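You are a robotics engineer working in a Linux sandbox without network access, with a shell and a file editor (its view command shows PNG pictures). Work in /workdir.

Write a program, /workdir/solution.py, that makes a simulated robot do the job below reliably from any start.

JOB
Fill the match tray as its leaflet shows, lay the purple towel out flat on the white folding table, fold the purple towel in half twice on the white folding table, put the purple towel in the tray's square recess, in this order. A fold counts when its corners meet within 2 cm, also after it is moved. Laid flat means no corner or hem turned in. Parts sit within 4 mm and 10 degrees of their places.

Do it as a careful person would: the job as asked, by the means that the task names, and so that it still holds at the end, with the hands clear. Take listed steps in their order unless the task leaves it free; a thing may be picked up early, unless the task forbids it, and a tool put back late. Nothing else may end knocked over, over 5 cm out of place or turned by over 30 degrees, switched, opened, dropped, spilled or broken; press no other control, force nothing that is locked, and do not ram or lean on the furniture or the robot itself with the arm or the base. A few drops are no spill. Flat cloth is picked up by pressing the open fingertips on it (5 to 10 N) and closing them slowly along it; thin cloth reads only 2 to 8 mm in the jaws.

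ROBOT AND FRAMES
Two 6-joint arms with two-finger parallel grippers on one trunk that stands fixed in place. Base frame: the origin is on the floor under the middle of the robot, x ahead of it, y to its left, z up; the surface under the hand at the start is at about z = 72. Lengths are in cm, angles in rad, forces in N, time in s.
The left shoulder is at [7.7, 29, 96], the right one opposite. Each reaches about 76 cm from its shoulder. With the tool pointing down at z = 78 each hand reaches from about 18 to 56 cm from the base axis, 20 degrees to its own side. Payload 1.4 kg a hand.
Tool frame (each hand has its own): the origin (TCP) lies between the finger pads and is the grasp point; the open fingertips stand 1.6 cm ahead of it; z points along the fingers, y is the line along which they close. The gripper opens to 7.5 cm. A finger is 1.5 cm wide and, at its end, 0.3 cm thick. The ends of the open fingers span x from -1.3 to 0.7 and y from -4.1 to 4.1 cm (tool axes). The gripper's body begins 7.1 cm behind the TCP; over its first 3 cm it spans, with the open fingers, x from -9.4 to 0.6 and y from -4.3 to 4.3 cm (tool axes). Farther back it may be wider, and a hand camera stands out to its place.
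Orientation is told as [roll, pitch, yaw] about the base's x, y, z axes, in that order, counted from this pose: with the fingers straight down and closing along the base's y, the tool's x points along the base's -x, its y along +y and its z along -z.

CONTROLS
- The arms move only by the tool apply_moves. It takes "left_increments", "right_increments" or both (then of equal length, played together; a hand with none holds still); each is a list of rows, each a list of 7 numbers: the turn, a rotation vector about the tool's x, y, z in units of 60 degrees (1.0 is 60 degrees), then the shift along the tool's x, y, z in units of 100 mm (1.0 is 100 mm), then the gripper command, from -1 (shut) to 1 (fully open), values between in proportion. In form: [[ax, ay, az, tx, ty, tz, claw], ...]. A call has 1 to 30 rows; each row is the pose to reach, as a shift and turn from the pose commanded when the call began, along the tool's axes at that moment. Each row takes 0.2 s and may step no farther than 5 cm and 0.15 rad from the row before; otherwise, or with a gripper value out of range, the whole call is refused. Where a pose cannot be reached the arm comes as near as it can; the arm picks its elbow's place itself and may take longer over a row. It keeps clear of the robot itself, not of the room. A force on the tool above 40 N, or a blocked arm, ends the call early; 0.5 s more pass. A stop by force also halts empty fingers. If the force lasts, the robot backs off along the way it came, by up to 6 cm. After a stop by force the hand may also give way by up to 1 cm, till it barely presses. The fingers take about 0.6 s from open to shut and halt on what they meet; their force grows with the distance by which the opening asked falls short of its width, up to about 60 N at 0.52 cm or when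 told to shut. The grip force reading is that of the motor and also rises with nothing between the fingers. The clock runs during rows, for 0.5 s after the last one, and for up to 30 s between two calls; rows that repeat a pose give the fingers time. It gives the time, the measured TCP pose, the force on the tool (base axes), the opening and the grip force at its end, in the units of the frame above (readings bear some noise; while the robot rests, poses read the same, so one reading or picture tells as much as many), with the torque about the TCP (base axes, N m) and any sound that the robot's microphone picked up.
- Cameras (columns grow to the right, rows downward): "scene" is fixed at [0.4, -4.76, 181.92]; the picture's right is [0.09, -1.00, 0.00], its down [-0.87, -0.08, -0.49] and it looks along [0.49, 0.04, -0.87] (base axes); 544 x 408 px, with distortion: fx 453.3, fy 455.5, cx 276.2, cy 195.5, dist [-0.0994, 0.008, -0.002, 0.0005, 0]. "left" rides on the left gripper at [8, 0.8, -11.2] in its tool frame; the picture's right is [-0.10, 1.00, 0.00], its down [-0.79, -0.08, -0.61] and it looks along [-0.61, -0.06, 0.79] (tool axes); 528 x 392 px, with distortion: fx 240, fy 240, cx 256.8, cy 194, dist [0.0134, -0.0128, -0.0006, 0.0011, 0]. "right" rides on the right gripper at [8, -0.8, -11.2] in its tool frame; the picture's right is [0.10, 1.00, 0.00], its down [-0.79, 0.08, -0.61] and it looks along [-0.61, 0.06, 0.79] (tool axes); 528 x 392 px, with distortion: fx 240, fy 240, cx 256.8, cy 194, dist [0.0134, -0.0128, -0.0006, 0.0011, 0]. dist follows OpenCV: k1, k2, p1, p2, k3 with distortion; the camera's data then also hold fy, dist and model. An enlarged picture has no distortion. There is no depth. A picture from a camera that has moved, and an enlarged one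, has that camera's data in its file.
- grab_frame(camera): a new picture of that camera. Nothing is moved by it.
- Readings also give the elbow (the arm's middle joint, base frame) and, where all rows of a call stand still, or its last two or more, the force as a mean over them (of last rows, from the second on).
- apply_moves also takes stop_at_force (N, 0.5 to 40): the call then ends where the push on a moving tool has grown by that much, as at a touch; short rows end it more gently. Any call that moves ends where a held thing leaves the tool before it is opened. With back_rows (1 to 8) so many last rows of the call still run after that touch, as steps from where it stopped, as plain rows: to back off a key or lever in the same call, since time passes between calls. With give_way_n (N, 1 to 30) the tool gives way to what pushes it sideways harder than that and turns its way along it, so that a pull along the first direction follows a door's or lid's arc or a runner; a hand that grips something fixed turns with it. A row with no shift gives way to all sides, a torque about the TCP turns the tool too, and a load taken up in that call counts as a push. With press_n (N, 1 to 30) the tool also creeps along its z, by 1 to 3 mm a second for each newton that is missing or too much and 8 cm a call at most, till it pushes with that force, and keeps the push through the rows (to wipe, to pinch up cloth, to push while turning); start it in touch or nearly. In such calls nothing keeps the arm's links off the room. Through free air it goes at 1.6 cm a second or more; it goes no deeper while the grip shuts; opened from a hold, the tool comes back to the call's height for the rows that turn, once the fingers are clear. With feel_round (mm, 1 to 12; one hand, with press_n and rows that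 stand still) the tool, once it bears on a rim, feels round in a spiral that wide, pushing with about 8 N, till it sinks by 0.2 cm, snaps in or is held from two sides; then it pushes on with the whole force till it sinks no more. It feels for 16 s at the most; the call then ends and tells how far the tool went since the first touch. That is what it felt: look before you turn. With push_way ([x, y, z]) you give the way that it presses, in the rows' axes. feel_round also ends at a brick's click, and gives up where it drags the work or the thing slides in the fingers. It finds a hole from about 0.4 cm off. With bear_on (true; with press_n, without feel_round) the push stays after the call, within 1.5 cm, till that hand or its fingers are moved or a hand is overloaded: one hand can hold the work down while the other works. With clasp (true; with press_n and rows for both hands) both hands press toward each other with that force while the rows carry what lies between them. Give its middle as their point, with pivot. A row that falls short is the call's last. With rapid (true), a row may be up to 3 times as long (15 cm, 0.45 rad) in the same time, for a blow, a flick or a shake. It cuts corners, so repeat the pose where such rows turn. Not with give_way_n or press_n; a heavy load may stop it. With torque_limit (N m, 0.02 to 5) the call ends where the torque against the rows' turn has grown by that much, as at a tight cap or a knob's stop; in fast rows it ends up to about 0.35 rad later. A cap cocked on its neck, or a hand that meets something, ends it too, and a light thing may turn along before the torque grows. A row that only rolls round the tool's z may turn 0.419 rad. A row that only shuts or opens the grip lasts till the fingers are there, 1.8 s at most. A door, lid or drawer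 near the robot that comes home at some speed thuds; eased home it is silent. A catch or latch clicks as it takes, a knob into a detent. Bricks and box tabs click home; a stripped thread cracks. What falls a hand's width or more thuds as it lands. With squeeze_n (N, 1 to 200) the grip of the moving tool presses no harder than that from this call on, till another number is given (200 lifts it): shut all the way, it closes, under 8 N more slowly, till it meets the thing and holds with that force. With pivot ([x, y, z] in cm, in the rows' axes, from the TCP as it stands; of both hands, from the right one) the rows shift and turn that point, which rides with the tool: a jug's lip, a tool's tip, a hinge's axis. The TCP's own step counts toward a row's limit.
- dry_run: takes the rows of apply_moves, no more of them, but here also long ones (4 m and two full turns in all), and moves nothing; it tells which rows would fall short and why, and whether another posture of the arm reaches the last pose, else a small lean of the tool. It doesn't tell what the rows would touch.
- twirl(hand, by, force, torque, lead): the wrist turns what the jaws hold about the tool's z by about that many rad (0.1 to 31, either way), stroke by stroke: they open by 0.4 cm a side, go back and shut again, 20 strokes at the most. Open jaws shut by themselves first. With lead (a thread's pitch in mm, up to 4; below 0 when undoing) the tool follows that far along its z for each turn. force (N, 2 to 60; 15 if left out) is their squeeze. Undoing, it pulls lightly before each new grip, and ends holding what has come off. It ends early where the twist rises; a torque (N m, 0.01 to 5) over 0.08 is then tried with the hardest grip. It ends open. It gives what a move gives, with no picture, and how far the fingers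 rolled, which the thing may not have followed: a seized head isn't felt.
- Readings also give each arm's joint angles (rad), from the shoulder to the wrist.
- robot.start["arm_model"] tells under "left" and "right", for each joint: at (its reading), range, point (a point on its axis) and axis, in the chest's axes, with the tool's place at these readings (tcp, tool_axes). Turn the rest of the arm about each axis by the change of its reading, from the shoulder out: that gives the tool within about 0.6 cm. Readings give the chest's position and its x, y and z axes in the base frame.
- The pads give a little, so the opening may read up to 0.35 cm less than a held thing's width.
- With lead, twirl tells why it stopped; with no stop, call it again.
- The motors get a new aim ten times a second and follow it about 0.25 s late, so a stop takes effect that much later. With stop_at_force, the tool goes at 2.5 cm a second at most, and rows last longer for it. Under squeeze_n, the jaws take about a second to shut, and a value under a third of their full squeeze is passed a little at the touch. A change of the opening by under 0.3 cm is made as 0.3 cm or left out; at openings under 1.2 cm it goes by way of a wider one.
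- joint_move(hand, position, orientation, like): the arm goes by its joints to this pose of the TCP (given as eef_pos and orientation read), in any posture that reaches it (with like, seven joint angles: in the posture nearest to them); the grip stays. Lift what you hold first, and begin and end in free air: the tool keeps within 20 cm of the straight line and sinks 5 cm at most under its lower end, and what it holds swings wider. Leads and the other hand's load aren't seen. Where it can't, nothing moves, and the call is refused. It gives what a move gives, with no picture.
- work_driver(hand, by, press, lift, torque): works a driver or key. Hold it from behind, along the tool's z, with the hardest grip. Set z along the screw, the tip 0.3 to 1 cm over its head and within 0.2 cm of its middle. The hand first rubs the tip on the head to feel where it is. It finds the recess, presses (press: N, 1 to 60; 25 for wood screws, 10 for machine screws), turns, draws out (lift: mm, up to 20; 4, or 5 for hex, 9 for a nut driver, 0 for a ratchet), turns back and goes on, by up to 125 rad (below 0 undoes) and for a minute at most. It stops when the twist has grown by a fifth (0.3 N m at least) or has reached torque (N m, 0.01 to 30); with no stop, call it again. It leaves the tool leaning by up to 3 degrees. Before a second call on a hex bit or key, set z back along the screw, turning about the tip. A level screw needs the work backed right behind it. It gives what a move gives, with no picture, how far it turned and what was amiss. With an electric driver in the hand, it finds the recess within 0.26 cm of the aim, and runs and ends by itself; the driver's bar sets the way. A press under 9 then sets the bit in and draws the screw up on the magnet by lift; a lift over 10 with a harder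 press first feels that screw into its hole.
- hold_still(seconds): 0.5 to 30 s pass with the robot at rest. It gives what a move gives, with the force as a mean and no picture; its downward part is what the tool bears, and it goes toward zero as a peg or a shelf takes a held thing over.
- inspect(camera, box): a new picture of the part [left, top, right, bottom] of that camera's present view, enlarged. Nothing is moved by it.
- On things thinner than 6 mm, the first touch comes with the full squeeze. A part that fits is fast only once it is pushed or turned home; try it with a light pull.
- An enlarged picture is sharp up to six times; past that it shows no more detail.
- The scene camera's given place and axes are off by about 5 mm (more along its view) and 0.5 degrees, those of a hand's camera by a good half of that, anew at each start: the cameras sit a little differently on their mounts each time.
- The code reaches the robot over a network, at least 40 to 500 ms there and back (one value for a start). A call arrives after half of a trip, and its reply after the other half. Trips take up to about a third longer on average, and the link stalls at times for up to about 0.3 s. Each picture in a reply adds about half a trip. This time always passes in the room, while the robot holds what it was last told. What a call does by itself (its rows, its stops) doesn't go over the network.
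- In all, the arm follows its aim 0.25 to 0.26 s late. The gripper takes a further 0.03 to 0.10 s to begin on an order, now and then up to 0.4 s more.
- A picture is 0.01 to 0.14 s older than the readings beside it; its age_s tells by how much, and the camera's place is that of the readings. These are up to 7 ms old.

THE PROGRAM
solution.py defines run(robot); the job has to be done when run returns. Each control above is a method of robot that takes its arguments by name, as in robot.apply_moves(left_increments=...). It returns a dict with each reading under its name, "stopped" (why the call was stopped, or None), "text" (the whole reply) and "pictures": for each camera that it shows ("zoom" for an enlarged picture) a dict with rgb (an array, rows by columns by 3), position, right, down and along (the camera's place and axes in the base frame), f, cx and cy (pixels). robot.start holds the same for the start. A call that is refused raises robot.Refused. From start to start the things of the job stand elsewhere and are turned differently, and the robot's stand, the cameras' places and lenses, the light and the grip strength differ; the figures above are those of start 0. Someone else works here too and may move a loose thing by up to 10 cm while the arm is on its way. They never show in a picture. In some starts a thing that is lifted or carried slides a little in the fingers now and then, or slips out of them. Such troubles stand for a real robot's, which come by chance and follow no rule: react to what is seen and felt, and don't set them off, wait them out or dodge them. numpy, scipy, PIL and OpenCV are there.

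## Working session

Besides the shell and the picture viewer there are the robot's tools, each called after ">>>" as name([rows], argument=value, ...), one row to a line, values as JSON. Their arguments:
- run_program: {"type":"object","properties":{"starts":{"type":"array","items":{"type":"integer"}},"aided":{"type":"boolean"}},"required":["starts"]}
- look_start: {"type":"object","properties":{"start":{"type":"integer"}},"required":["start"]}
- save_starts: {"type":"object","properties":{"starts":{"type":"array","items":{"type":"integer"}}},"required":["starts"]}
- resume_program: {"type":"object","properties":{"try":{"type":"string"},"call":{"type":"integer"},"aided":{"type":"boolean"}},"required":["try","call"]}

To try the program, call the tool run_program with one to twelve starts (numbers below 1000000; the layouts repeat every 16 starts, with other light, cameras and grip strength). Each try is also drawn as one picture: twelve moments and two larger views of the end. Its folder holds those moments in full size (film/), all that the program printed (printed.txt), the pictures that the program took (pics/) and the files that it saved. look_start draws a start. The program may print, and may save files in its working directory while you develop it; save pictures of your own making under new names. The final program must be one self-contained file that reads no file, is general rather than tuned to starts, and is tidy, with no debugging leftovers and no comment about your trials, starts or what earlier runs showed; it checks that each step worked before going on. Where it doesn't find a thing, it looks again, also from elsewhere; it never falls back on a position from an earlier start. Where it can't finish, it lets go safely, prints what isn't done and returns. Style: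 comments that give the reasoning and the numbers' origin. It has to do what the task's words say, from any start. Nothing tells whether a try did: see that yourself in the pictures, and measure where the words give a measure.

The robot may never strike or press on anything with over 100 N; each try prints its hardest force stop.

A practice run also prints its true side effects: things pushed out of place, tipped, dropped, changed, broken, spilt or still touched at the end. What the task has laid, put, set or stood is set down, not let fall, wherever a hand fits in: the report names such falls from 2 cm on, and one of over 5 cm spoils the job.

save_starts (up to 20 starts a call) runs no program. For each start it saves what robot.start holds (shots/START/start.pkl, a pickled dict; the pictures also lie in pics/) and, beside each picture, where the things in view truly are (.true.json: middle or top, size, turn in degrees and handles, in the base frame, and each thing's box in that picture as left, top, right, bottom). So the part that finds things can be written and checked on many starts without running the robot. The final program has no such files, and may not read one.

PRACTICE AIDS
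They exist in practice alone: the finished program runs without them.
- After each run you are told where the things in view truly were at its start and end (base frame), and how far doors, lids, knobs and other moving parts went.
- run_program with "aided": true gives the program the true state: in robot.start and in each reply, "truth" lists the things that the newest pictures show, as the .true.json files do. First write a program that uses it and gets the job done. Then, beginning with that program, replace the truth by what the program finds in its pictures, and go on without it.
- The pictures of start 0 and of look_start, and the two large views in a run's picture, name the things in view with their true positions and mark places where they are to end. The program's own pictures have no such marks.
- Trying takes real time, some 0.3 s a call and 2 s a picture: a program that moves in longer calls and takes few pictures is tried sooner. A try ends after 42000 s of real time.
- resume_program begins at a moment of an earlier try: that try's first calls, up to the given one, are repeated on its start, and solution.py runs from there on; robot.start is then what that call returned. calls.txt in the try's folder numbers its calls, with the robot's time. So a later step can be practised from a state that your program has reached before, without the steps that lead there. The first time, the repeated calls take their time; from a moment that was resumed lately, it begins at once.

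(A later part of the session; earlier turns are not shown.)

```bash
cd /workdir && cat tmp/hooks.py; echo ------; cat tmp/e8.py; echo ------; cat src/dev2.py
```

```text
def tw(): return D.truth.get('purple towel',{})
def own(): return np.array(tw().get('own_corners',np.zeros((4,3))),float)
def tilt_of(R): return round(hand_yaw(R)/DEG),round(math.asin(-R[2,0])/DEG)
def spread4():
    o=own();return 'maxH %.2f max3 %.2f'%(max(norm((a-b)[:2]) for a in o for b in o),max(norm(a-b) for a in o for b in o))
def _see(r,s):
    c=r.oblong();f=c is not None and Figure(c);o=own()
    return ['folds',s.folds,'area %.0f seen %.2f miss %.2f wavy %.2f'%(r.area,r.seen.mean(),getattr(r,'missing',9),getattr(r,'wavy',9)),f and (np.array(f.depths),np.array(f.widths)),
            'err',f and np.array([np.linalg.norm((o-k)[:,:2],axis=1).min() for k in c]),'\n      TRUE open',tw().get('lies_open'),'top',tw().get('top_z'),o.tolist(),spread4()]
spy(Towel,'see',_see)
spy(Towel,'find_site',lambda r,s:[r.middle,heading(r.ahead)/DEG])
spy(Towel,'plan_spread',lambda r,s,h:[[(len(g.sides),g.point[:2]) for g in h],r and ['cost',round(float(r[0]),1),'way',r[5][0].round(1),[(a.side,tilt_of(r[2][a]),tilt_of(r[4][a])) for a in r[1]]]])
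spy(Grasp,'found_by',lambda r,s,rig,arm:[arm.side,s.point,r and r.point-s.point,'to true',r and (lambda d:d[np.linalg.norm(d[:,:2],axis=1).argmin()])(own()-r.point)])
spy(G,'pinch',lambda r,rig,g,ax:[[(a.side,tilt_of(ax[a]),'gap',round(a.gap,2),'tip',tip_of(a),'off',tip_of(a)-r[a].held(ax[a])[0],'F',a.force) for a in r]])
spy(G,'follow',lambda r,rig,curve,rows,start=0,end=1.:[rows,[(a.side[0],tip_of(a),'off',tip_of(a)-s[0],round(a.gap,2)) for a,s in curve(end).items()]])
spy(Towel,'fold');spy(Towel,'put_down');spy(Towel,'spread')
spy(Towel,'stowed',lambda r,s:[r,'END',s.table.tray.local(own()).round(1).tolist(),spread4(),'top',tw().get('top_z')])
_follow=follow
def follow(rig,curve,rows,start=0.,end=1.):
    _follow(rig,curve,rows,start,end)
    who=_sys._getframe(1).f_code.co_name
    if SHOTS and (who=='stow' or who=='fold' and end==1 or who=='spread' and rows in(18,26)):
        D.tag=who+' %d'%rows
        arms=list(curve(0))
        if who=='stow' or who=='fold': [rig.look(a,[tip_of(a)],8) for a in arms]
        if who!='fold' and rows>10: rig.look(None,[tip_of(a)-8*UP for a in arms],20)
        D.tag='';log('   own',own().tolist(),spread4())
SHOTS=True
------

def run(robot):
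    rig=Rig(robot)
    try:
        table=Table(rig,calibrate(rig))
        try:
            if START in CLOTH_ONLY: table.search(table.parts)
            else: fill_tray(table)
        except Trouble as e: log('FILL FAILED',e);print('fill:',e)
        towel=Towel(table)
        try: towel.work()
        finally:
            rig.park(*rig.arms.values());rig.look(None,table.tray.corners(),4)
        print('ok',spread4())
    except Exception as e:
        log(_tb.format_exc()); print('error',repr(e))
CLOTH_ONLY=(20,28,21)
------


# ---- development hooks (logging only)
import pickle as _pk, time as _tm, os as _os, sys as _sys, traceback as _tb
np.set_printoptions(precision=2, suppress=True, linewidth=190)
class D:
    t0=_tm.time(); n=0; truth={}; rig=None; time=0; tag=''; f=None
START=int(_os.getcwd().rsplit('start',1)[-1]) if 'start' in _os.getcwd() else -1
def log(*a):
    if D.f is None: D.f=open('dev.txt','a',buffering=1)
    print('[%6.1f %4d p%d]'%(D.time,_tm.time()-D.t0,D.n),*[round(float(x),3) if isinstance(x,(float,np.floating)) else x for x in a],file=D.f)
class _Spy:
    def __init__(s,robot):
        s._r=robot; s.start=robot.start; s.Refused=robot.Refused; s._note(robot.start)
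    def _note(s,r):
        D.time=r.get('time',D.time)
        for t in r.get('truth') or []: D.truth[t['name']]=t
        if r.get('stopped'): log('STOPPED',r['stopped'])
        D.last=r
        return r
    def __getattr__(s,k):
        f=getattr(s._r,k)
        return lambda **kw: s._note(f(**kw))
_init=Rig.__init__
def _i(self,robot):
    _init(self,_Spy(robot)); D.rig=self
Rig.__init__=_i
_look=Rig.look
def _l(self,arm=None,*a,**k):
    v=_look(self,arm,*a,**k)
    _os.makedirs('v',exist_ok=True)
    white=arm.white if arm else self.white
    d={k:x for k,x in v.__dict__.items() if k not in('rgb','hsv','smooth','hidden')}
    d.update(png=cv2.imencode('.png',np.round(v.rgb*white).astype('u1'))[1],hid=cv2.imencode('.png',v.hidden)[1],white=white,cam=arm.side if arm else 'scene',
             tag=D.tag or _sys._getframe(1).f_code.co_name,truth=dict(D.truth),time=D.time,
             arms={s:dict(read=x.read,offset=x.offset,shift=x.shift,eye=x.eye,eye_axes=x.eye_axes,gap=x.gap,opening=x.opening,force=x.force) for s,x in self.arms.items()})
    _pk.dump(d,open('v/%03d.pkl'%D.n,'wb')); v.number=D.n; D.n+=1
    return v
Rig.look=_l
NAMES={'white ball':'white match ball','red ball':'red match ball','yellow ball':'yellow match ball','blue chalk':'blue match chalk','green chalk':'green match chalk','timer':'sand shot timer','pick':'capped tip pick','shaper':'round tip shaper'}
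def spy(owner,name,fmt=None):
    f=owner[name] if isinstance(owner,dict) else getattr(owner,name)
    def g(*a,**k):
        try: r=f(*a,**k)
        except Exception as e:
            log(name,'RAISED',repr(e)); raise
        try: log(name,*(fmt(r,*a,**k) if fmt else [r]))
        except Exception as e: log(name,'fmt error',repr(e))
        return r
    if isinstance(owner,dict): owner[name]=g
    else: setattr(owner,name,g)
G=globals()
spy(Tray,'fit',lambda r,s,v,*a:['q',r[1],'dc',r[0].c-v.c,'dR',rotvec(r[0].R@v.R.T)/DEG])
spy(G,'fingertips',lambda r,rig,arm:[arm.side,r and (r[2]-r[0].project(r[1])).ravel()/r[0].scale(r[1][0])])
spy(G,'adjust',lambda r,rig,*a:['tray',r.centre,r.yaw/DEG,*[(a.offset/DEG,a.shift,a.eye) for a in rig.arms.values()]])
def _terr(part,c):
    t=D.truth.get(NAMES[part.name]); return None if t is None or c is None else np.array(c)-t['centre']
spy(G,'plan',lambda r,t,p:[p.name,'cost',r[0],r[1].side,'take yaw/tilt',heading(-r[2][:,0])/DEG,math.asin(r[2][2,0]*-1)/DEG,'seat' if r[4] is None else r[4],'put',heading(-r[3][:,0])/DEG,math.asin(r[3][2,0]*-1)/DEG])
spy(G,'close_look',lambda r,t,a,p:[r,p.centre,'vs truth',_terr(p,p.centre)])
spy(G,'take_part',lambda r,t,a,p,R:[r and r[0],'gap',a.gap])
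spy(G,'sight_seat',lambda r,t,a,p,h:['foot off',p.centre-p.height/2*p.axes[:,2]-r[0],'true',_trueoff(p)-p.height/2*(p.axes[:,2]-UP)-1.4*UP,'lean',p.axes[:2,2]/DEG])
spy(G,'seat_in_pocket',lambda r,t,a,p,h,*k:[r,'foot z',(a.pose[0]+a.pose[1]@h[0])[2]-p.height/2-TRAY_TOP,'F',a.force])
_move=Rig.move
def _m(self,paths,*a,**k):
    r=_move(self,paths,*a,**k);f=_sys._getframe(1)
    if f.f_code.co_name=='push':
        L=f.f_back.f_locals;log('      push',np.array([L['low'],L['aside'],UP])@(L['where']()-L['mouth']),'F',np.array([L['low'],L['aside'],UP])@L['arm'].force)
    return r
Rig.move=_m
spy(G,'check_seated',lambda r,t,a,p:[r,'true off',_trueoff(p),D.truth.get(NAMES[p.name],{}).get('tilt')])
spy(Table,'search',lambda r,t,w:[[(p.name,round(p.likeness,2),None if p.centre is None else round(norm(_terr(p,p.centre)[:2]),1) if _terr(p,p.centre) is not None else '?') for p in w]])
def _trueoff(p):
    T=D.truth.get('wooden match tray');t=D.truth.get(NAMES[p.name])
    return None if not(T and t) else np.array(t['centre'])-p.seat(Tray(*T['centre'][:2],(T['yaw']+90)*DEG))
_play=Rig.play
def _p(self,tracks,touching,options):
    r=_play(self,tracks,touching,options)
    if r: log('PLAY STOP',r,[(a.side,a.pose[0],t[-1][0]) for a,t in tracks.items()])
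    return r
Rig.play=_p
_pfit=Part.fit
def _pf(self,view,c,ax,*a):
    r=_pfit(self,view,c,ax,*a)
    if _sys._getframe(1).f_code.co_name not in('pale_sightings','<genexpr>'): log('   pfit',self.name,'q',r[2],'d',r[0]-c)
    return r
Part.fit=_pf
```

```bash
cd /workdir && cat src/10_base.py src/20_rig.py
```

```text
"""Fill the match tray, lay the towel flat, fold it twice and put it in the tray's recess.

Lengths are in cm and angles in rad, in the base frame. The program first calibrates both arms and all three
cameras on the empty tray. After that it finds every thing afresh before it touches it, and looks at the result
of every step.
"""
import copy
import functools
import heapq
import itertools
import math

import cv2
import numpy as np
from scipy.ndimage import gaussian_filter1d, minimum_filter1d
from scipy.optimize import least_squares
from scipy.spatial.distance import cdist
from scipy.spatial.transform import Rotation

TABLE = 72.0                        # height of the table top, as the task gives it
UP = np.array([0.0, 0.0, 1.0])
DOWN = np.diag([-1.0, 1.0, -1.0])   # the tool's axes with the fingers straight down
SIDES = ('left', 'right')
DEG = math.pi / 180


class Trouble(Exception):
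    """A step did not work out; the text says which."""


# ---------------------------------------------------------------------------------------------------- geometry

def norm(v):
    return float(np.linalg.norm(v))


def unit(v):
    return np.asarray(v, float) / max(norm(v), 1e-9)


def wrap(angle, period=2 * math.pi):
    return (angle + period / 2) % period - period / 2


def rot(vector):
    return cv2.Rodrigues(np.array(vector, float))[0]


def rotvec(matrix):
    return Rotation.from_matrix(matrix).as_rotvec()


def at(point, z):
    """The point moved to the height z."""
    return np.array([point[0], point[1], z], float)


def heading(v):
    return math.atan2(v[1], v[0])


def toward(angle):
    return np.array([math.cos(angle), math.sin(angle), 0.0])


def attitude(yaw, tilt=0.0):
    """Tool axes with the jaws level, the fingers leaning by tilt from straight down toward the heading yaw."""
    return rot([0, 0, yaw]) @ rot([0, -tilt, 0]) @ DOWN


def hand_yaw(R):
    return heading(R[:, 1]) - math.pi / 2


# -------------------------------------------------------------------------------------------------- kinematics
# The lengths and ranges are those of robot.start["arm_model"], put into closed form: turret, shoulder, elbow,
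# wrist pitch, wrist swing and roll. The TCP lies HAND_OFFSET beside the roll axis.

SHOULDER = {'left': np.array([6.0, 30.0, 96.0]), 'right': np.array([6.0, -30.0, 96.0])}
TURRET, UPPER, FORE, FORE_BEND, WRIST, HAND, HAND_OFFSET = 2.0, 26.4, 25.23, 0.2403, 7.4, 16.63, 4.4
LIMITS = np.array([[-2.5, 2.5], [-1.535, 2.059], [0.035, 3.054], [-1.535, 1.535], [-1.535, 1.535], [-2.059, 2.059]])


def solve(side, p, R):
    """The joint angles for a tool pose, and how far the arm is stretched (1 is straight)."""
    x, z = R[:, 0], R[:, 2]
    w = p - HAND_OFFSET * x - HAND * z - SHOULDER[side]
    turret = math.atan2(w[1], w[0])
    c, s = math.cos(turret), math.sin(turret)
    pitch = math.atan2(z[0] * c + z[1] * s, z[2]) % (2 * math.pi)
    swing = math.asin(max(-1.0, min(1.0, z[1] * c - z[0] * s)))
    r = w[0] * c + w[1] * s - TURRET - WRIST * math.sin(pitch)
    h = w[2] - WRIST * math.cos(pitch)
    d = math.hypot(r, h)
    bend = math.acos(max(-1.0, min(1.0, (d * d - UPPER ** 2 - FORE ** 2) / (2 * UPPER * FORE))))
    shoulder = math.atan2(r, h) - math.atan2(FORE * math.sin(bend), UPPER + FORE * math.cos(bend))
    elbow = bend + FORE_BEND
    axis = np.array([c * math.cos(pitch), s * math.cos(pitch), -math.sin(pitch)])
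    roll = math.atan2(-(axis @ R[:, 1]), axis @ x)
    return np.array([turret, shoulder, elbow, wrap(pitch - shoulder - elbow), swing, roll]), d / (UPPER + FORE)


def skeleton(side, q):
    """Shoulder, elbow, wrist, the root of the hand and the TCP as points, and the tool's axes."""
    out = toward(q[0])
    points = [SHOULDER[side] + TURRET * out]
    for length, angle in (UPPER, q[1]), (FORE, q[1] + q[2] - FORE_BEND), (WRIST, q[1] + q[2] + q[3]):
        points.append(points[-1] + length * (out * math.sin(angle) + UP * math.cos(angle)))
    R = rot([0, 0, q[0]]) @ rot([0, q[1] + q[2] + q[3], 0]) @ rot([-q[4], 0, 0]) @ rot([0, 0, q[5]])
    return np.array(points + [points[-1] + HAND * R[:, 2] + HAND_OFFSET * R[:, 0]]), R


def forward(side, q):
    points, R = skeleton(side, q)
    return points[-1], R


def ease(t):
    return 0.3 * t + 0.7 * t * t * (3 - 2 * t)


def glide(start, end, step=3.0, rows=1):
    """Rows (place, axes, opening) along the straight line between two such poses, eased at both ends.

    step is the mean travel in a row of 0.2 s; the ease makes the fastest row 1.35 times as long.
    """
    turn = rotvec(start[1].T @ end[1])
    n = max(rows, math.ceil(norm(end[0] - start[0]) / step), math.ceil(norm(turn) / min(0.095, step / 15)))
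    return [(start[0] + t * (end[0] - start[0]), start[1] @ rot(t * turn), start[2] + t * (end[2] - start[2]))
            for t in ease(np.arange(1, n + 1) / n)]


# ---------------------------------------------------------------------------------------------------- pictures

def table_white(rgb):
    """The colour of the white table in a picture, which is the largest bright grey thing in it."""
    pixels = rgb.reshape(-1, 3).astype(np.float32)
    low, high = pixels.min(1), pixels.max(1)
    return np.median(pixels[(low >= np.percentile(low, 80)) & (high - low < 0.3 * high)], 0)


def sample(image, pixels, outside=0.0):
    """The image's values at pixel positions of any shape."""
    flat = np.asarray(pixels, np.float32).reshape(-1, 2)
    count = len(flat)
    grid = np.resize(flat, (count // 1000 + 1, 1000, 2))    # remap takes no more than 32767 columns
    values = cv2.remap(image, grid[..., 0], grid[..., 1], cv2.INTER_LINEAR, borderValue=(outside,) * 3)
    return values.reshape((-1,) + image.shape[2:])[:count].reshape(np.shape(pixels)[:-1] + image.shape[2:])


def ramp(values, low, high):
    return np.clip((values - low) / (high - low), 0, 1)


class View:
    """A picture, scaled so that the table is white (1, 1, 1), with the place c and the axes R of its camera."""

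    def __init__(self, picture, white):
        self.rgb = picture['rgb'].astype(np.float32) / white
        self.size = np.array(self.rgb.shape[1::-1])
        self.c = np.array(picture['position'], float)
        u, _, v = np.linalg.svd(np.array([picture['right'], picture['down'], picture['along']], float).T)
        self.R = u @ v
        self.f = float(picture['f'])
        self.K = np.array([[self.f, 0, picture['cx']], [0, picture.get('fy', self.f), picture['cy']], [0, 0, 1.0]])
        self.dist = np.array(picture.get('dist', np.zeros(5)), float)
        self.smooth = cv2.GaussianBlur(self.rgb, (0, 0), 0.7)
        self.hsv = cv2.cvtColor(self.smooth, cv2.COLOR_RGB2HSV)
        self.hidden = np.zeros(self.rgb.shape[:2], np.uint8)    # where the robot itself is in the way

    def moved(self, change):
        """The same picture, its camera turned by change[:3] and shifted by change[3:]."""
        other = copy.copy(self)
        other.R, other.c = rot(change[:3]) @ self.R, self.c + change[3:6]
        return other

    def project(self, points):
        q = (np.asarray(points, float) - self.c) @ self.R
        depth = np.maximum(q[..., 2], 0.5)
        x, y = q[..., 0] / depth, q[..., 1] / depth
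        if self.dist.any():
            k1, k2, p1, p2, k3 = self.dist
            r2 = np.minimum(x * x + y * y, 2.2)     # outside the picture the lens polynomial folds back
            g = 1 + r2 * (k1 + r2 * (k2 + r2 * k3))
            x, y = x * g + 2 * p1 * x * y + p2 * (r2 + 2 * x * x), y * g + p1 * (r2 + 2 * y * y) + 2 * p2 * x * y
        return np.stack([self.K[0, 0] * x + self.K[0, 2], self.K[1, 1] * y + self.K[1, 2]], -1)

    def rays(self, pixels):
        pixels = np.asarray(pixels, float)
        flat = cv2.undistortPoints(pixels.reshape(-1, 1, 2).copy(), self.K, self.dist)[:, 0]
        rays = np.c_[flat, np.ones(len(flat))] @ self.R.T
        return (rays / np.linalg.norm(rays, axis=1, keepdims=True)).reshape(pixels.shape[:-1] + (3,))

    def on_plane(self, pixels, z):
        rays = self.rays(pixels)
        return self.c + rays * ((z - self.c[2]) / np.minimum(rays[..., 2], -1e-3))[..., None]

    def shows(self, pixels, margin=3):
        return ((pixels >= margin) & (pixels <= self.size - 1 - margin)).all(-1)

    def scale(self, point):
        """Pixels per cm at a point."""
        return self.f / max((np.asarray(point) - self.c) @ self.R[:, 2], 1.0)

    def tint(self, hue, spread, saturation, value=0.15):
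        """0 to 1 for each pixel: its hue is within spread of hue (degrees), and it is that vivid and bright."""
        h, s, v = cv2.split(self.hsv)
        return (ramp(abs(wrap(h - hue, 360)), spread + 2, spread - 2) * ramp(s, saturation - 0.06, saturation + 0.06)
                * ramp(v, value - 0.04, value + 0.04)).astype(np.float32)


class Chart:
    """A square grid on a level plane, to look at pictures from straight above. Rows go along x, columns along y."""

    def __init__(self, low, high, cell):
        self.low, self.cell = np.array(low[:2], float), cell
        axes = [np.arange(low[i], high[i], cell) for i in (0, 1)]
        self.xy = np.stack(np.meshgrid(*axes, indexing='ij'), -1)

    def draw(self, view, image, z, outside=0.0):
        return sample(image, view.project(np.dstack([self.xy, np.full(self.xy.shape[:2], z)])), outside)

    def pixels(self, points):
        return ((np.asarray(points)[..., :2] - self.low) / self.cell)[..., ::-1]

    def places(self, pixels):
        return np.asarray(pixels, float)[..., ::-1] * self.cell + self.low


# ------------------------------------------------------------------------------------------------------ the rig

OPEN = 7.5
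# Friction holds a joint until its command leads the reading by this much, going down and going up
# (measured with small steps of each joint; the values are kept up to date as the arm moves).
DEAD_BAND = np.array([[-4.5, -16.0, -9.0, -9.0, -9.0, -6.0], [4.5, 11.5, 7.0, 8.0, 9.0, 6.0]]) / 1000
STIFFNESS = np.array([60.0, 61.0, 60.0, 19.0, 19.0, 19.0])     # N m per rad of lead, from pressing on the table
# Against its readings each arm's mount is pitched up, and its joints sag by as much. The readings are true at one
# pose, with the fingers down and this far from the shoulder. All three were measured with pictures and touches.
MOUNT, SAG, TRUE_AT = rot([0, -1.4 * DEG, 0]), np.array([0, 1.25, 0.4, -0.4, 0, 0]) * DEG, np.array([34.0, 0.0, -2.0])
# The outline of an open finger in the tool's axes, measured on enlarged side views of the gripper:
# z, the least and the greatest x, and the thickness there.
FINGER = np.array([[1.6, -0.45, 0.65, 0.3], [-1.0, -2.9, 0.7, 0.8], [-3.0, -4.8, 0.75, 1.5], [-4.2, -6.3, 0.8, 1.9],
                   [-5.3, -9.5, 0.8, 2.2], [-6.3, -9.5, 0.8, 2.3]])
TIP = FINGER[0, 0]


def finger_corners(opening, sign):
    return np.array([[x, sign * (opening / 2 + y), z] for z, x0, x1, thick in FINGER for x in (x0, x1)
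                     for y in (0, thick)])


class Arm:
    """One arm. Its poses are true ones: the readings plus the joint offsets and the shift found by calibration."""

    def __init__(self, side, start):
        self.side = side
        self.trim(SAG, 0.0)
        self.band = DEAD_BAND.copy()
        self.opening = OPEN
        self.take(start)
        self.picture = start['pictures'][side]
        self.white = table_white(self.picture['rgb'])
        view = View(self.picture, self.white)
        p, R = self.command = forward(side, self.read)
        self.eye, self.eye_axes = self.given_eye = (view.c - p) @ R, R.T @ view.R
        self.command_known = False

    def take(self, reply):
        """Keeps a reply's readings. The tool's pose has more digits than the joint angles, so they come from it."""
        R = Rotation.from_euler('xyz', reply[self.side + '_orientation']).as_matrix() @ DOWN
        self.read = solve(self.side, np.array(reply[self.side + '_eef_pos'], float), R)[0]
        self.gap = float(reply[self.side + '_finger_gap'])
        self.force = np.array(reply.get(self.side + '_mean force', reply[self.side + '_ft_force']), float)

    def trim(self, offset, error):
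        """Sets the joints' offsets, and the shift that leaves only this error where the readings are true."""
        home = SHOULDER[self.side] + TRUE_AT
        self.offset = offset
        self.shift = home + error - MOUNT @ forward(self.side, solve(self.side, home, DOWN)[0] + offset)[0]

    def skeleton(self, read):
        points, R = skeleton(self.side, read + self.offset)
        return points @ MOUNT.T + self.shift, MOUNT @ R

    def pose_at(self, read):
        points, R = self.skeleton(read)
        return points[-1], R

    def joints(self, p, R):
        """What the joints read at a true pose, and how far the arm is stretched there."""
        q, stretch = solve(self.side, (p - self.shift) @ MOUNT, MOUNT.T @ R)
        return q - self.offset, stretch

    @property
    def pose(self):
        return (*self.pose_at(self.read), self.opening)

    def slack(self, p, R):
        """How far (rad) a pose is from the nearest joint limit or from the straight arm; below 0 it is out of reach."""
        q, stretch = self.joints(p, R)
        return min((q - LIMITS[:, 0]).min(), (LIMITS[:, 1] - q).min(), (0.995 - stretch) * 8)

    def eased(self, p, R):
        """The axes R, with the fingers leaning outward as much more as the wrist's range and the arm's length need."""
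        for _ in range(25):
            q, stretch = self.joints(p, R)
            excess = max((q[3] - LIMITS[3, 1] + 0.03) / 3, (stretch - 0.993) * 2)
            if excess < 3e-4:
                break
            R = rot(min(excess, 0.1) * toward(q[0] - math.pi / 2)) @ R
        return R

    def pushing(self, p, R, force):
        """The pose to ask for so that the tool, stopped at (p, R), pushes with this force. The joints are springs."""
        q = self.joints(p, R)[0]
        levers = np.array([self.pose_at(q + 1e-4 * joint)[0] - self.pose_at(q)[0] for joint in np.eye(6)]) / 1e-2
        return self.pose_at(q + levers @ force / STIFFNESS)

    def path(self, *stops, step=3.0, rows=1):
        """Rows from the present pose through the stops, each (place, axes) or (place, axes, opening)."""
        result = [self.pose]
        for stop in stops:
            result += glide(result[-1], (np.asarray(stop[0], float), *stop[1:], result[-1][2])[:3], step, rows)
        return result[1:]

    def swing(self, p, R, opening=None, start=None):
        """Rows to a pose with all joints turning evenly, for long ways through free air."""
        start = start or self.pose
        q0, q1 = (self.joints(place, self.eased(place, axes))[0] for place, axes in (start[:2], (p, R)))
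        coarse = [self.pose_at(q0 + t * (q1 - q0)) for t in np.linspace(0, 1, 7)]
        n = math.ceil(sum(max(norm(b[0] - a[0]) / 3.4, norm(rotvec(a[1].T @ b[1])) / 0.1)
                          for a, b in zip(coarse, coarse[1:]))) + 1
        poses = [self.pose_at(q0 + ease(t) * (q1 - q0)) for t in np.arange(1, n + 1) / n]
        floor = min(start[0][2], p[2])
        return [(at(place, max(place[2], floor)), axes, start[2] if opening is None else opening) for place, axes in poses]

    def commands(self, rows):
        """The poses to command for these rows: each joint leads by its dead band in the way that it turns."""
        low, high = self.band
        lead = np.clip(solve(self.side, *self.command)[0] - self.read, low, high)
        before, result = self.read, []
        for p, R, opening in rows:
            q = self.joints(p, self.eased(p, R))[0]
            lead = np.clip(lead + (q - before) / 0.003 * (high - low), low, high)
            result.append((*forward(self.side, np.clip(q + lead, *(0.995 * LIMITS.T))), opening))
            before = q
        return result

    def learn(self, before):
        """After a free move, what a joint still lags behind its command is the edge of its dead band."""
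        lead = solve(self.side, *self.command)[0] - self.read
        for j, moved in enumerate(self.read - before):
            edge = int(moved > 0)
            if 0.003 < abs(moved) < 0.12 and abs(lead[j] - self.band[edge, j]) < 0.008:
                self.band[edge, j] += 0.35 * (lead[j] - self.band[edge, j])

    def camera(self, p, R, view=None):
        """A view (by default a blank one) with its camera where it is when the tool has this pose."""
        view = copy.copy(view or View(self.picture, self.white))
        view.c, view.R = p + R @ self.eye, R @ self.eye_axes
        return view

    def finger_mask(self, view, grow=0.15):
        """Where the fingers and the gripper's body cover a picture of this hand, with a margin of grow cm."""
        mask = np.zeros(view.rgb.shape[:2], np.uint8)
        local = self.camera(np.zeros(3), np.eye(3), view)
        body = np.array(list(itertools.product((-9.5, 0.9), (-6.5, 6.5), (-6.0, -9.0))))
        pieces = [finger_corners(self.gap, sign)[i:i + 8] for sign in (-1, 1) for i in range(0, 20, 4)]
        for corners in pieces + [body]:
            cv2.fillConvexPoly(mask, cv2.convexHull(np.round(local.project(corners)).astype(np.int32)), 1)
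        size = 2 * round(grow * local.scale(np.zeros(3))) + 1
        return cv2.dilate(mask, np.ones((size, size), np.uint8))


class Rig:
    """The robot: two arms and three cameras."""

    def __init__(self, robot):
        self.robot = robot
        self.arms = {side: Arm(side, robot.start) for side in SIDES}
        picture = robot.start['pictures']['scene']
        self.white = table_white(picture['rgb'])
        self.scene = View(picture, self.white)

    def take(self, reply):
        for arm in self.arms.values():
            arm.take(reply)
        return reply

    def move(self, paths, touching=False, **options):
        """Plays the rows of one or both arms, {arm: rows}. Returns why it stopped early, or None."""
        count = max(len(rows) for rows in paths.values())
        tracks = {arm: [(*arm.command, arm.opening)] + arm.commands(rows + rows[-1:] * (count - len(rows)))
                  for arm, rows in paths.items()}
        i = 1
        while i < len(next(iter(tracks.values()))):
            # The lead can make a row longer than the 5 cm and 0.15 rad allowed; such rows are halved.
            if any(norm(t[i][0] - t[i - 1][0]) > 4.9 or norm(rotvec(t[i][1].T @ t[i - 1][1])) > 0.135
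                   for t in tracks.values()):
                for track in tracks.values():
                    track.insert(i, halfway(track[i - 1], track[i]))
            else:
                i += 1
        before = {arm: arm.read for arm in paths}
        done = 1
        while done < i:
            # A call ends after 30 rows, or at 1.4 rad from its start, where turn vectors begin to overstate a step.
            end = done + 1
            while end < min(i, done + 30) and all(norm(rotvec(t[done - 1][1].T @ t[end][1])) < 1.4
                                                  for t in tracks.values()):
                end += 1
            stopped = self.play({arm: track[done:end] for arm, track in tracks.items()}, touching, options)
            if stopped:
                return stopped
            done = end
        if not touching:
            for arm in paths:
                arm.learn(before[arm])
        return None

    def play(self, tracks, touching, options):
        for arm, track in tracks.items():
            p0, R0 = arm.command
            options = {**options, arm.side + '_increments': [
                [*map(float, rotvec(R0.T @ R) / (60 * DEG)), *map(float, (p - p0) @ R0 / 10),
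                 float(np.clip(2 * opening / OPEN - 1, -1, 1))] for p, R, opening in track]}
        stopped = self.take(self.robot.apply_moves(**options))['stopped']
        for arm, track in tracks.items():
            arm.command, arm.opening = track[-1][:2], track[-1][2]
            if not touching and abs(solve(arm.side, *arm.command)[0] - arm.read).max() > 0.08:
                stopped = stopped or 'fell short'
        for arm in tracks:
            if stopped:
                # The robot has changed the commanded pose by itself; it lies near the reading.
                arm.command, arm.command_known = forward(arm.side, arm.read + arm.band.mean(0)), False
        return stopped

    def renew(self, arm):
        """Makes the commanded pose known exactly, by commanding the present one outright. For free air only."""
        if not arm.command_known:
            p, R = forward(arm.side, arm.read)
            angles = Rotation.from_matrix(R @ DOWN).as_euler('xyz')
            try:
                self.take(self.robot.joint_move(hand=arm.side, position=p.tolist(), orientation=angles.tolist()))
            except self.robot.Refused:
                return
            arm.command, arm.command_known = (p, R), True

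    def settle(self, arm, p, R, within=0.15, tries=2):
        """Trims the last millimetres that friction has left."""
        for _ in range(tries):
            now = arm.pose
            if norm(now[0] - p) < within and norm(rotvec(now[1].T @ R)) < 0.02:
                break
            self.move({arm: arm.path((p, R), step=0.6, rows=2)})

    def look(self, arm=None, around=None, margin=0.0):
        """A new picture of a hand's camera, or of the scene camera; enlarged around some points if they are given."""
        name = arm.side if arm else 'scene'
        whole = arm.camera(*arm.pose[:2]) if arm else self.scene
        box = None
        if around is not None:
            pixels = np.clip(whole.project(np.reshape(around, (-1, 3))), 0, whole.size)
            grow = margin * whole.scale(np.reshape(around, (-1, 3)).mean(0))
            # Enlarging adds detail up to six times; the box gets the picture's own shape and stays inside it.
            half = max(((np.ptp(pixels, axis=0) / 2 + grow) / whole.size).max(), 0.5 / 6) * whole.size
            if half[0] < 0.42 * whole.size[0]:
                middle = np.clip((pixels.min(0) + pixels.max(0)) / 2, half, whole.size - half)
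                box = [int(round(value)) for value in (*(middle - half), *(middle + half))]
        if box:
            picture = self.robot.inspect(camera=name, box=box)['pictures']['zoom']
        else:
            picture = self.robot.grab_frame(camera=name)['pictures'][name]
        view = View(picture, arm.white if arm else self.white)
        if arm:
            # An arm may still be settling when its move has ended, so the picture's own reading counts.
            R = view.R @ arm.given_eye[1].T
            arm.read = solve(arm.side, view.c - R @ arm.given_eye[0], R)[0]
            whole = arm.camera(*arm.pose[:2], view)
        view.c, view.R = whole.c, whole.R
        view.hidden = arm.finger_mask(view) if arm else self.arms_mask(view)
        return view

    def arms_mask(self, view, postures=None):
        """Where the arms cover a scene picture, drawn as rows of balls that hold links, motors and hand cameras."""
        mask = np.zeros(view.rgb.shape[:2], np.uint8)
        for arm, read in (postures or {arm: arm.read for arm in self.arms.values()}).items():
            points, R = arm.skeleton(read)
            tcp = points[-1]
            links = [(points[0] - 10 * UP, points[0], 4.5), (points[0], points[1], 5.0), (points[1], points[2], 6.0),
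                     (points[2], points[3], 6.0), (points[3], tcp + R @ [-4.4, 0, -8], 4.0),
                     (tcp + R @ [-4.4, 0, -5], tcp + R @ [-4.4, 0, -8], 7.0), (tcp + R @ [0, 4, 1], tcp + R @ [0, -4, 1], 1.5),
                     (tcp + R @ [-4.4, 0, -12.5], tcp + R @ [8.8, 0, -12.1], 2.0)]
            for a, b, radius in links:
                beads = np.linspace(a, b, 2 + int(2 * norm(b - a) / radius))
                for bead, pixel in zip(beads, np.clip(view.project(beads), -9000, 9000).astype(int).tolist()):
                    if unit(bead - view.c) @ view.R[:, 2] > 0.4:
                        cv2.circle(mask, pixel, int(min(radius * view.scale(bead), 2000)) + 1, 1, -1)
        return mask

    def park(self, *arms, clear=None):
        """Swings arms out to their own sides; given points, to where they hide the least of the ground between them."""
        paths = {}
        for arm in arms:
            yaws = np.array([70, 40, 5, 120] if clear is not None else [70]) * DEG * (1 if arm.side == 'left' else -1)
            poses = [(at(SHOULDER[arm.side] + 26 * toward(yaw), 97.0), attitude(yaw, 10 * DEG)) for yaw in yaws]
            if clear is not None:
                ground = np.zeros(self.scene.rgb.shape[:2], np.uint8)
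                cv2.fillConvexPoly(ground, cv2.convexHull(self.scene.project(clear).astype(np.int32)), 1)
                poses.sort(key=lambda pose: round(
                    20 * (ground & self.arms_mask(self.scene, {arm: arm.joints(*pose)[0]})).sum()
                    / max(ground.sum(), 1)))
            if norm(poses[0][0] - arm.pose[0]) > 2:
                paths[arm] = self.over(arm, *poses[0])
        if paths:
            self.move(paths)

    def over(self, arm, p, R, opening=None, height=85.0):
        """Rows that rise to a height above everything on the table, swing across and come straight down to a pose."""
        def aloft(place, axes):
            stops = [place + max(0.0, height - place[2]) * way_up(axes)]
            if stops[0][0] < 32 and stops[0][2] < 92:
                stops.append(np.array([32, *stops[0][1:]]))     # the hand turns only where it can't meet the shelf
            return stops

        start, p = arm.pose, np.asarray(p, float)
        if norm((p - start[0])[:2]) < 3 and norm(rotvec(R.T @ start[1])) < 0.2:
            return arm.path((p, R, start[2] if opening is None else opening))
        rows = arm.path(*[(stop, start[1]) for stop in aloft(*start[:2]) if norm(stop - start[0]) > 1])
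        *down, top = [p] + [stop for stop in aloft(p, R) if norm(stop - p) > 0.5]
        rows += arm.swing(top, R, opening, rows[-1] if rows else None)
        for stop in reversed(down):
            rows += glide(rows[-1], (stop, R, rows[-1][2]), 2.5, 2)
        return rows

    def go(self, arm, p, R, opening=None, height=85.0):
        """Takes one arm to a pose by way of free air, after parking the other one."""
        self.park(*(other for other in self.arms.values() if other is not arm))
        self.renew(arm)
        return self.move({arm: self.over(arm, p, R, opening, height)})

    def grip(self, openings, rows=1, **options):
        """Moves only the fingers, {arm: opening}."""
        return self.play({arm: [(*arm.command, opening)] * rows for arm, opening in openings.items()}, True, options)


def way_up(R):
    """The step for each cm of rise: straight up, but out from under the shelf if the fingers lean toward the robot."""
    return np.array([max(0.0, R[0, 2] / R[2, 2]), 0.0, 1.0])


def halfway(a, b):
    return (a[0] + b[0]) / 2, a[1] @ rot(rotvec(a[1].T @ b[1]) / 2), b[2]
```

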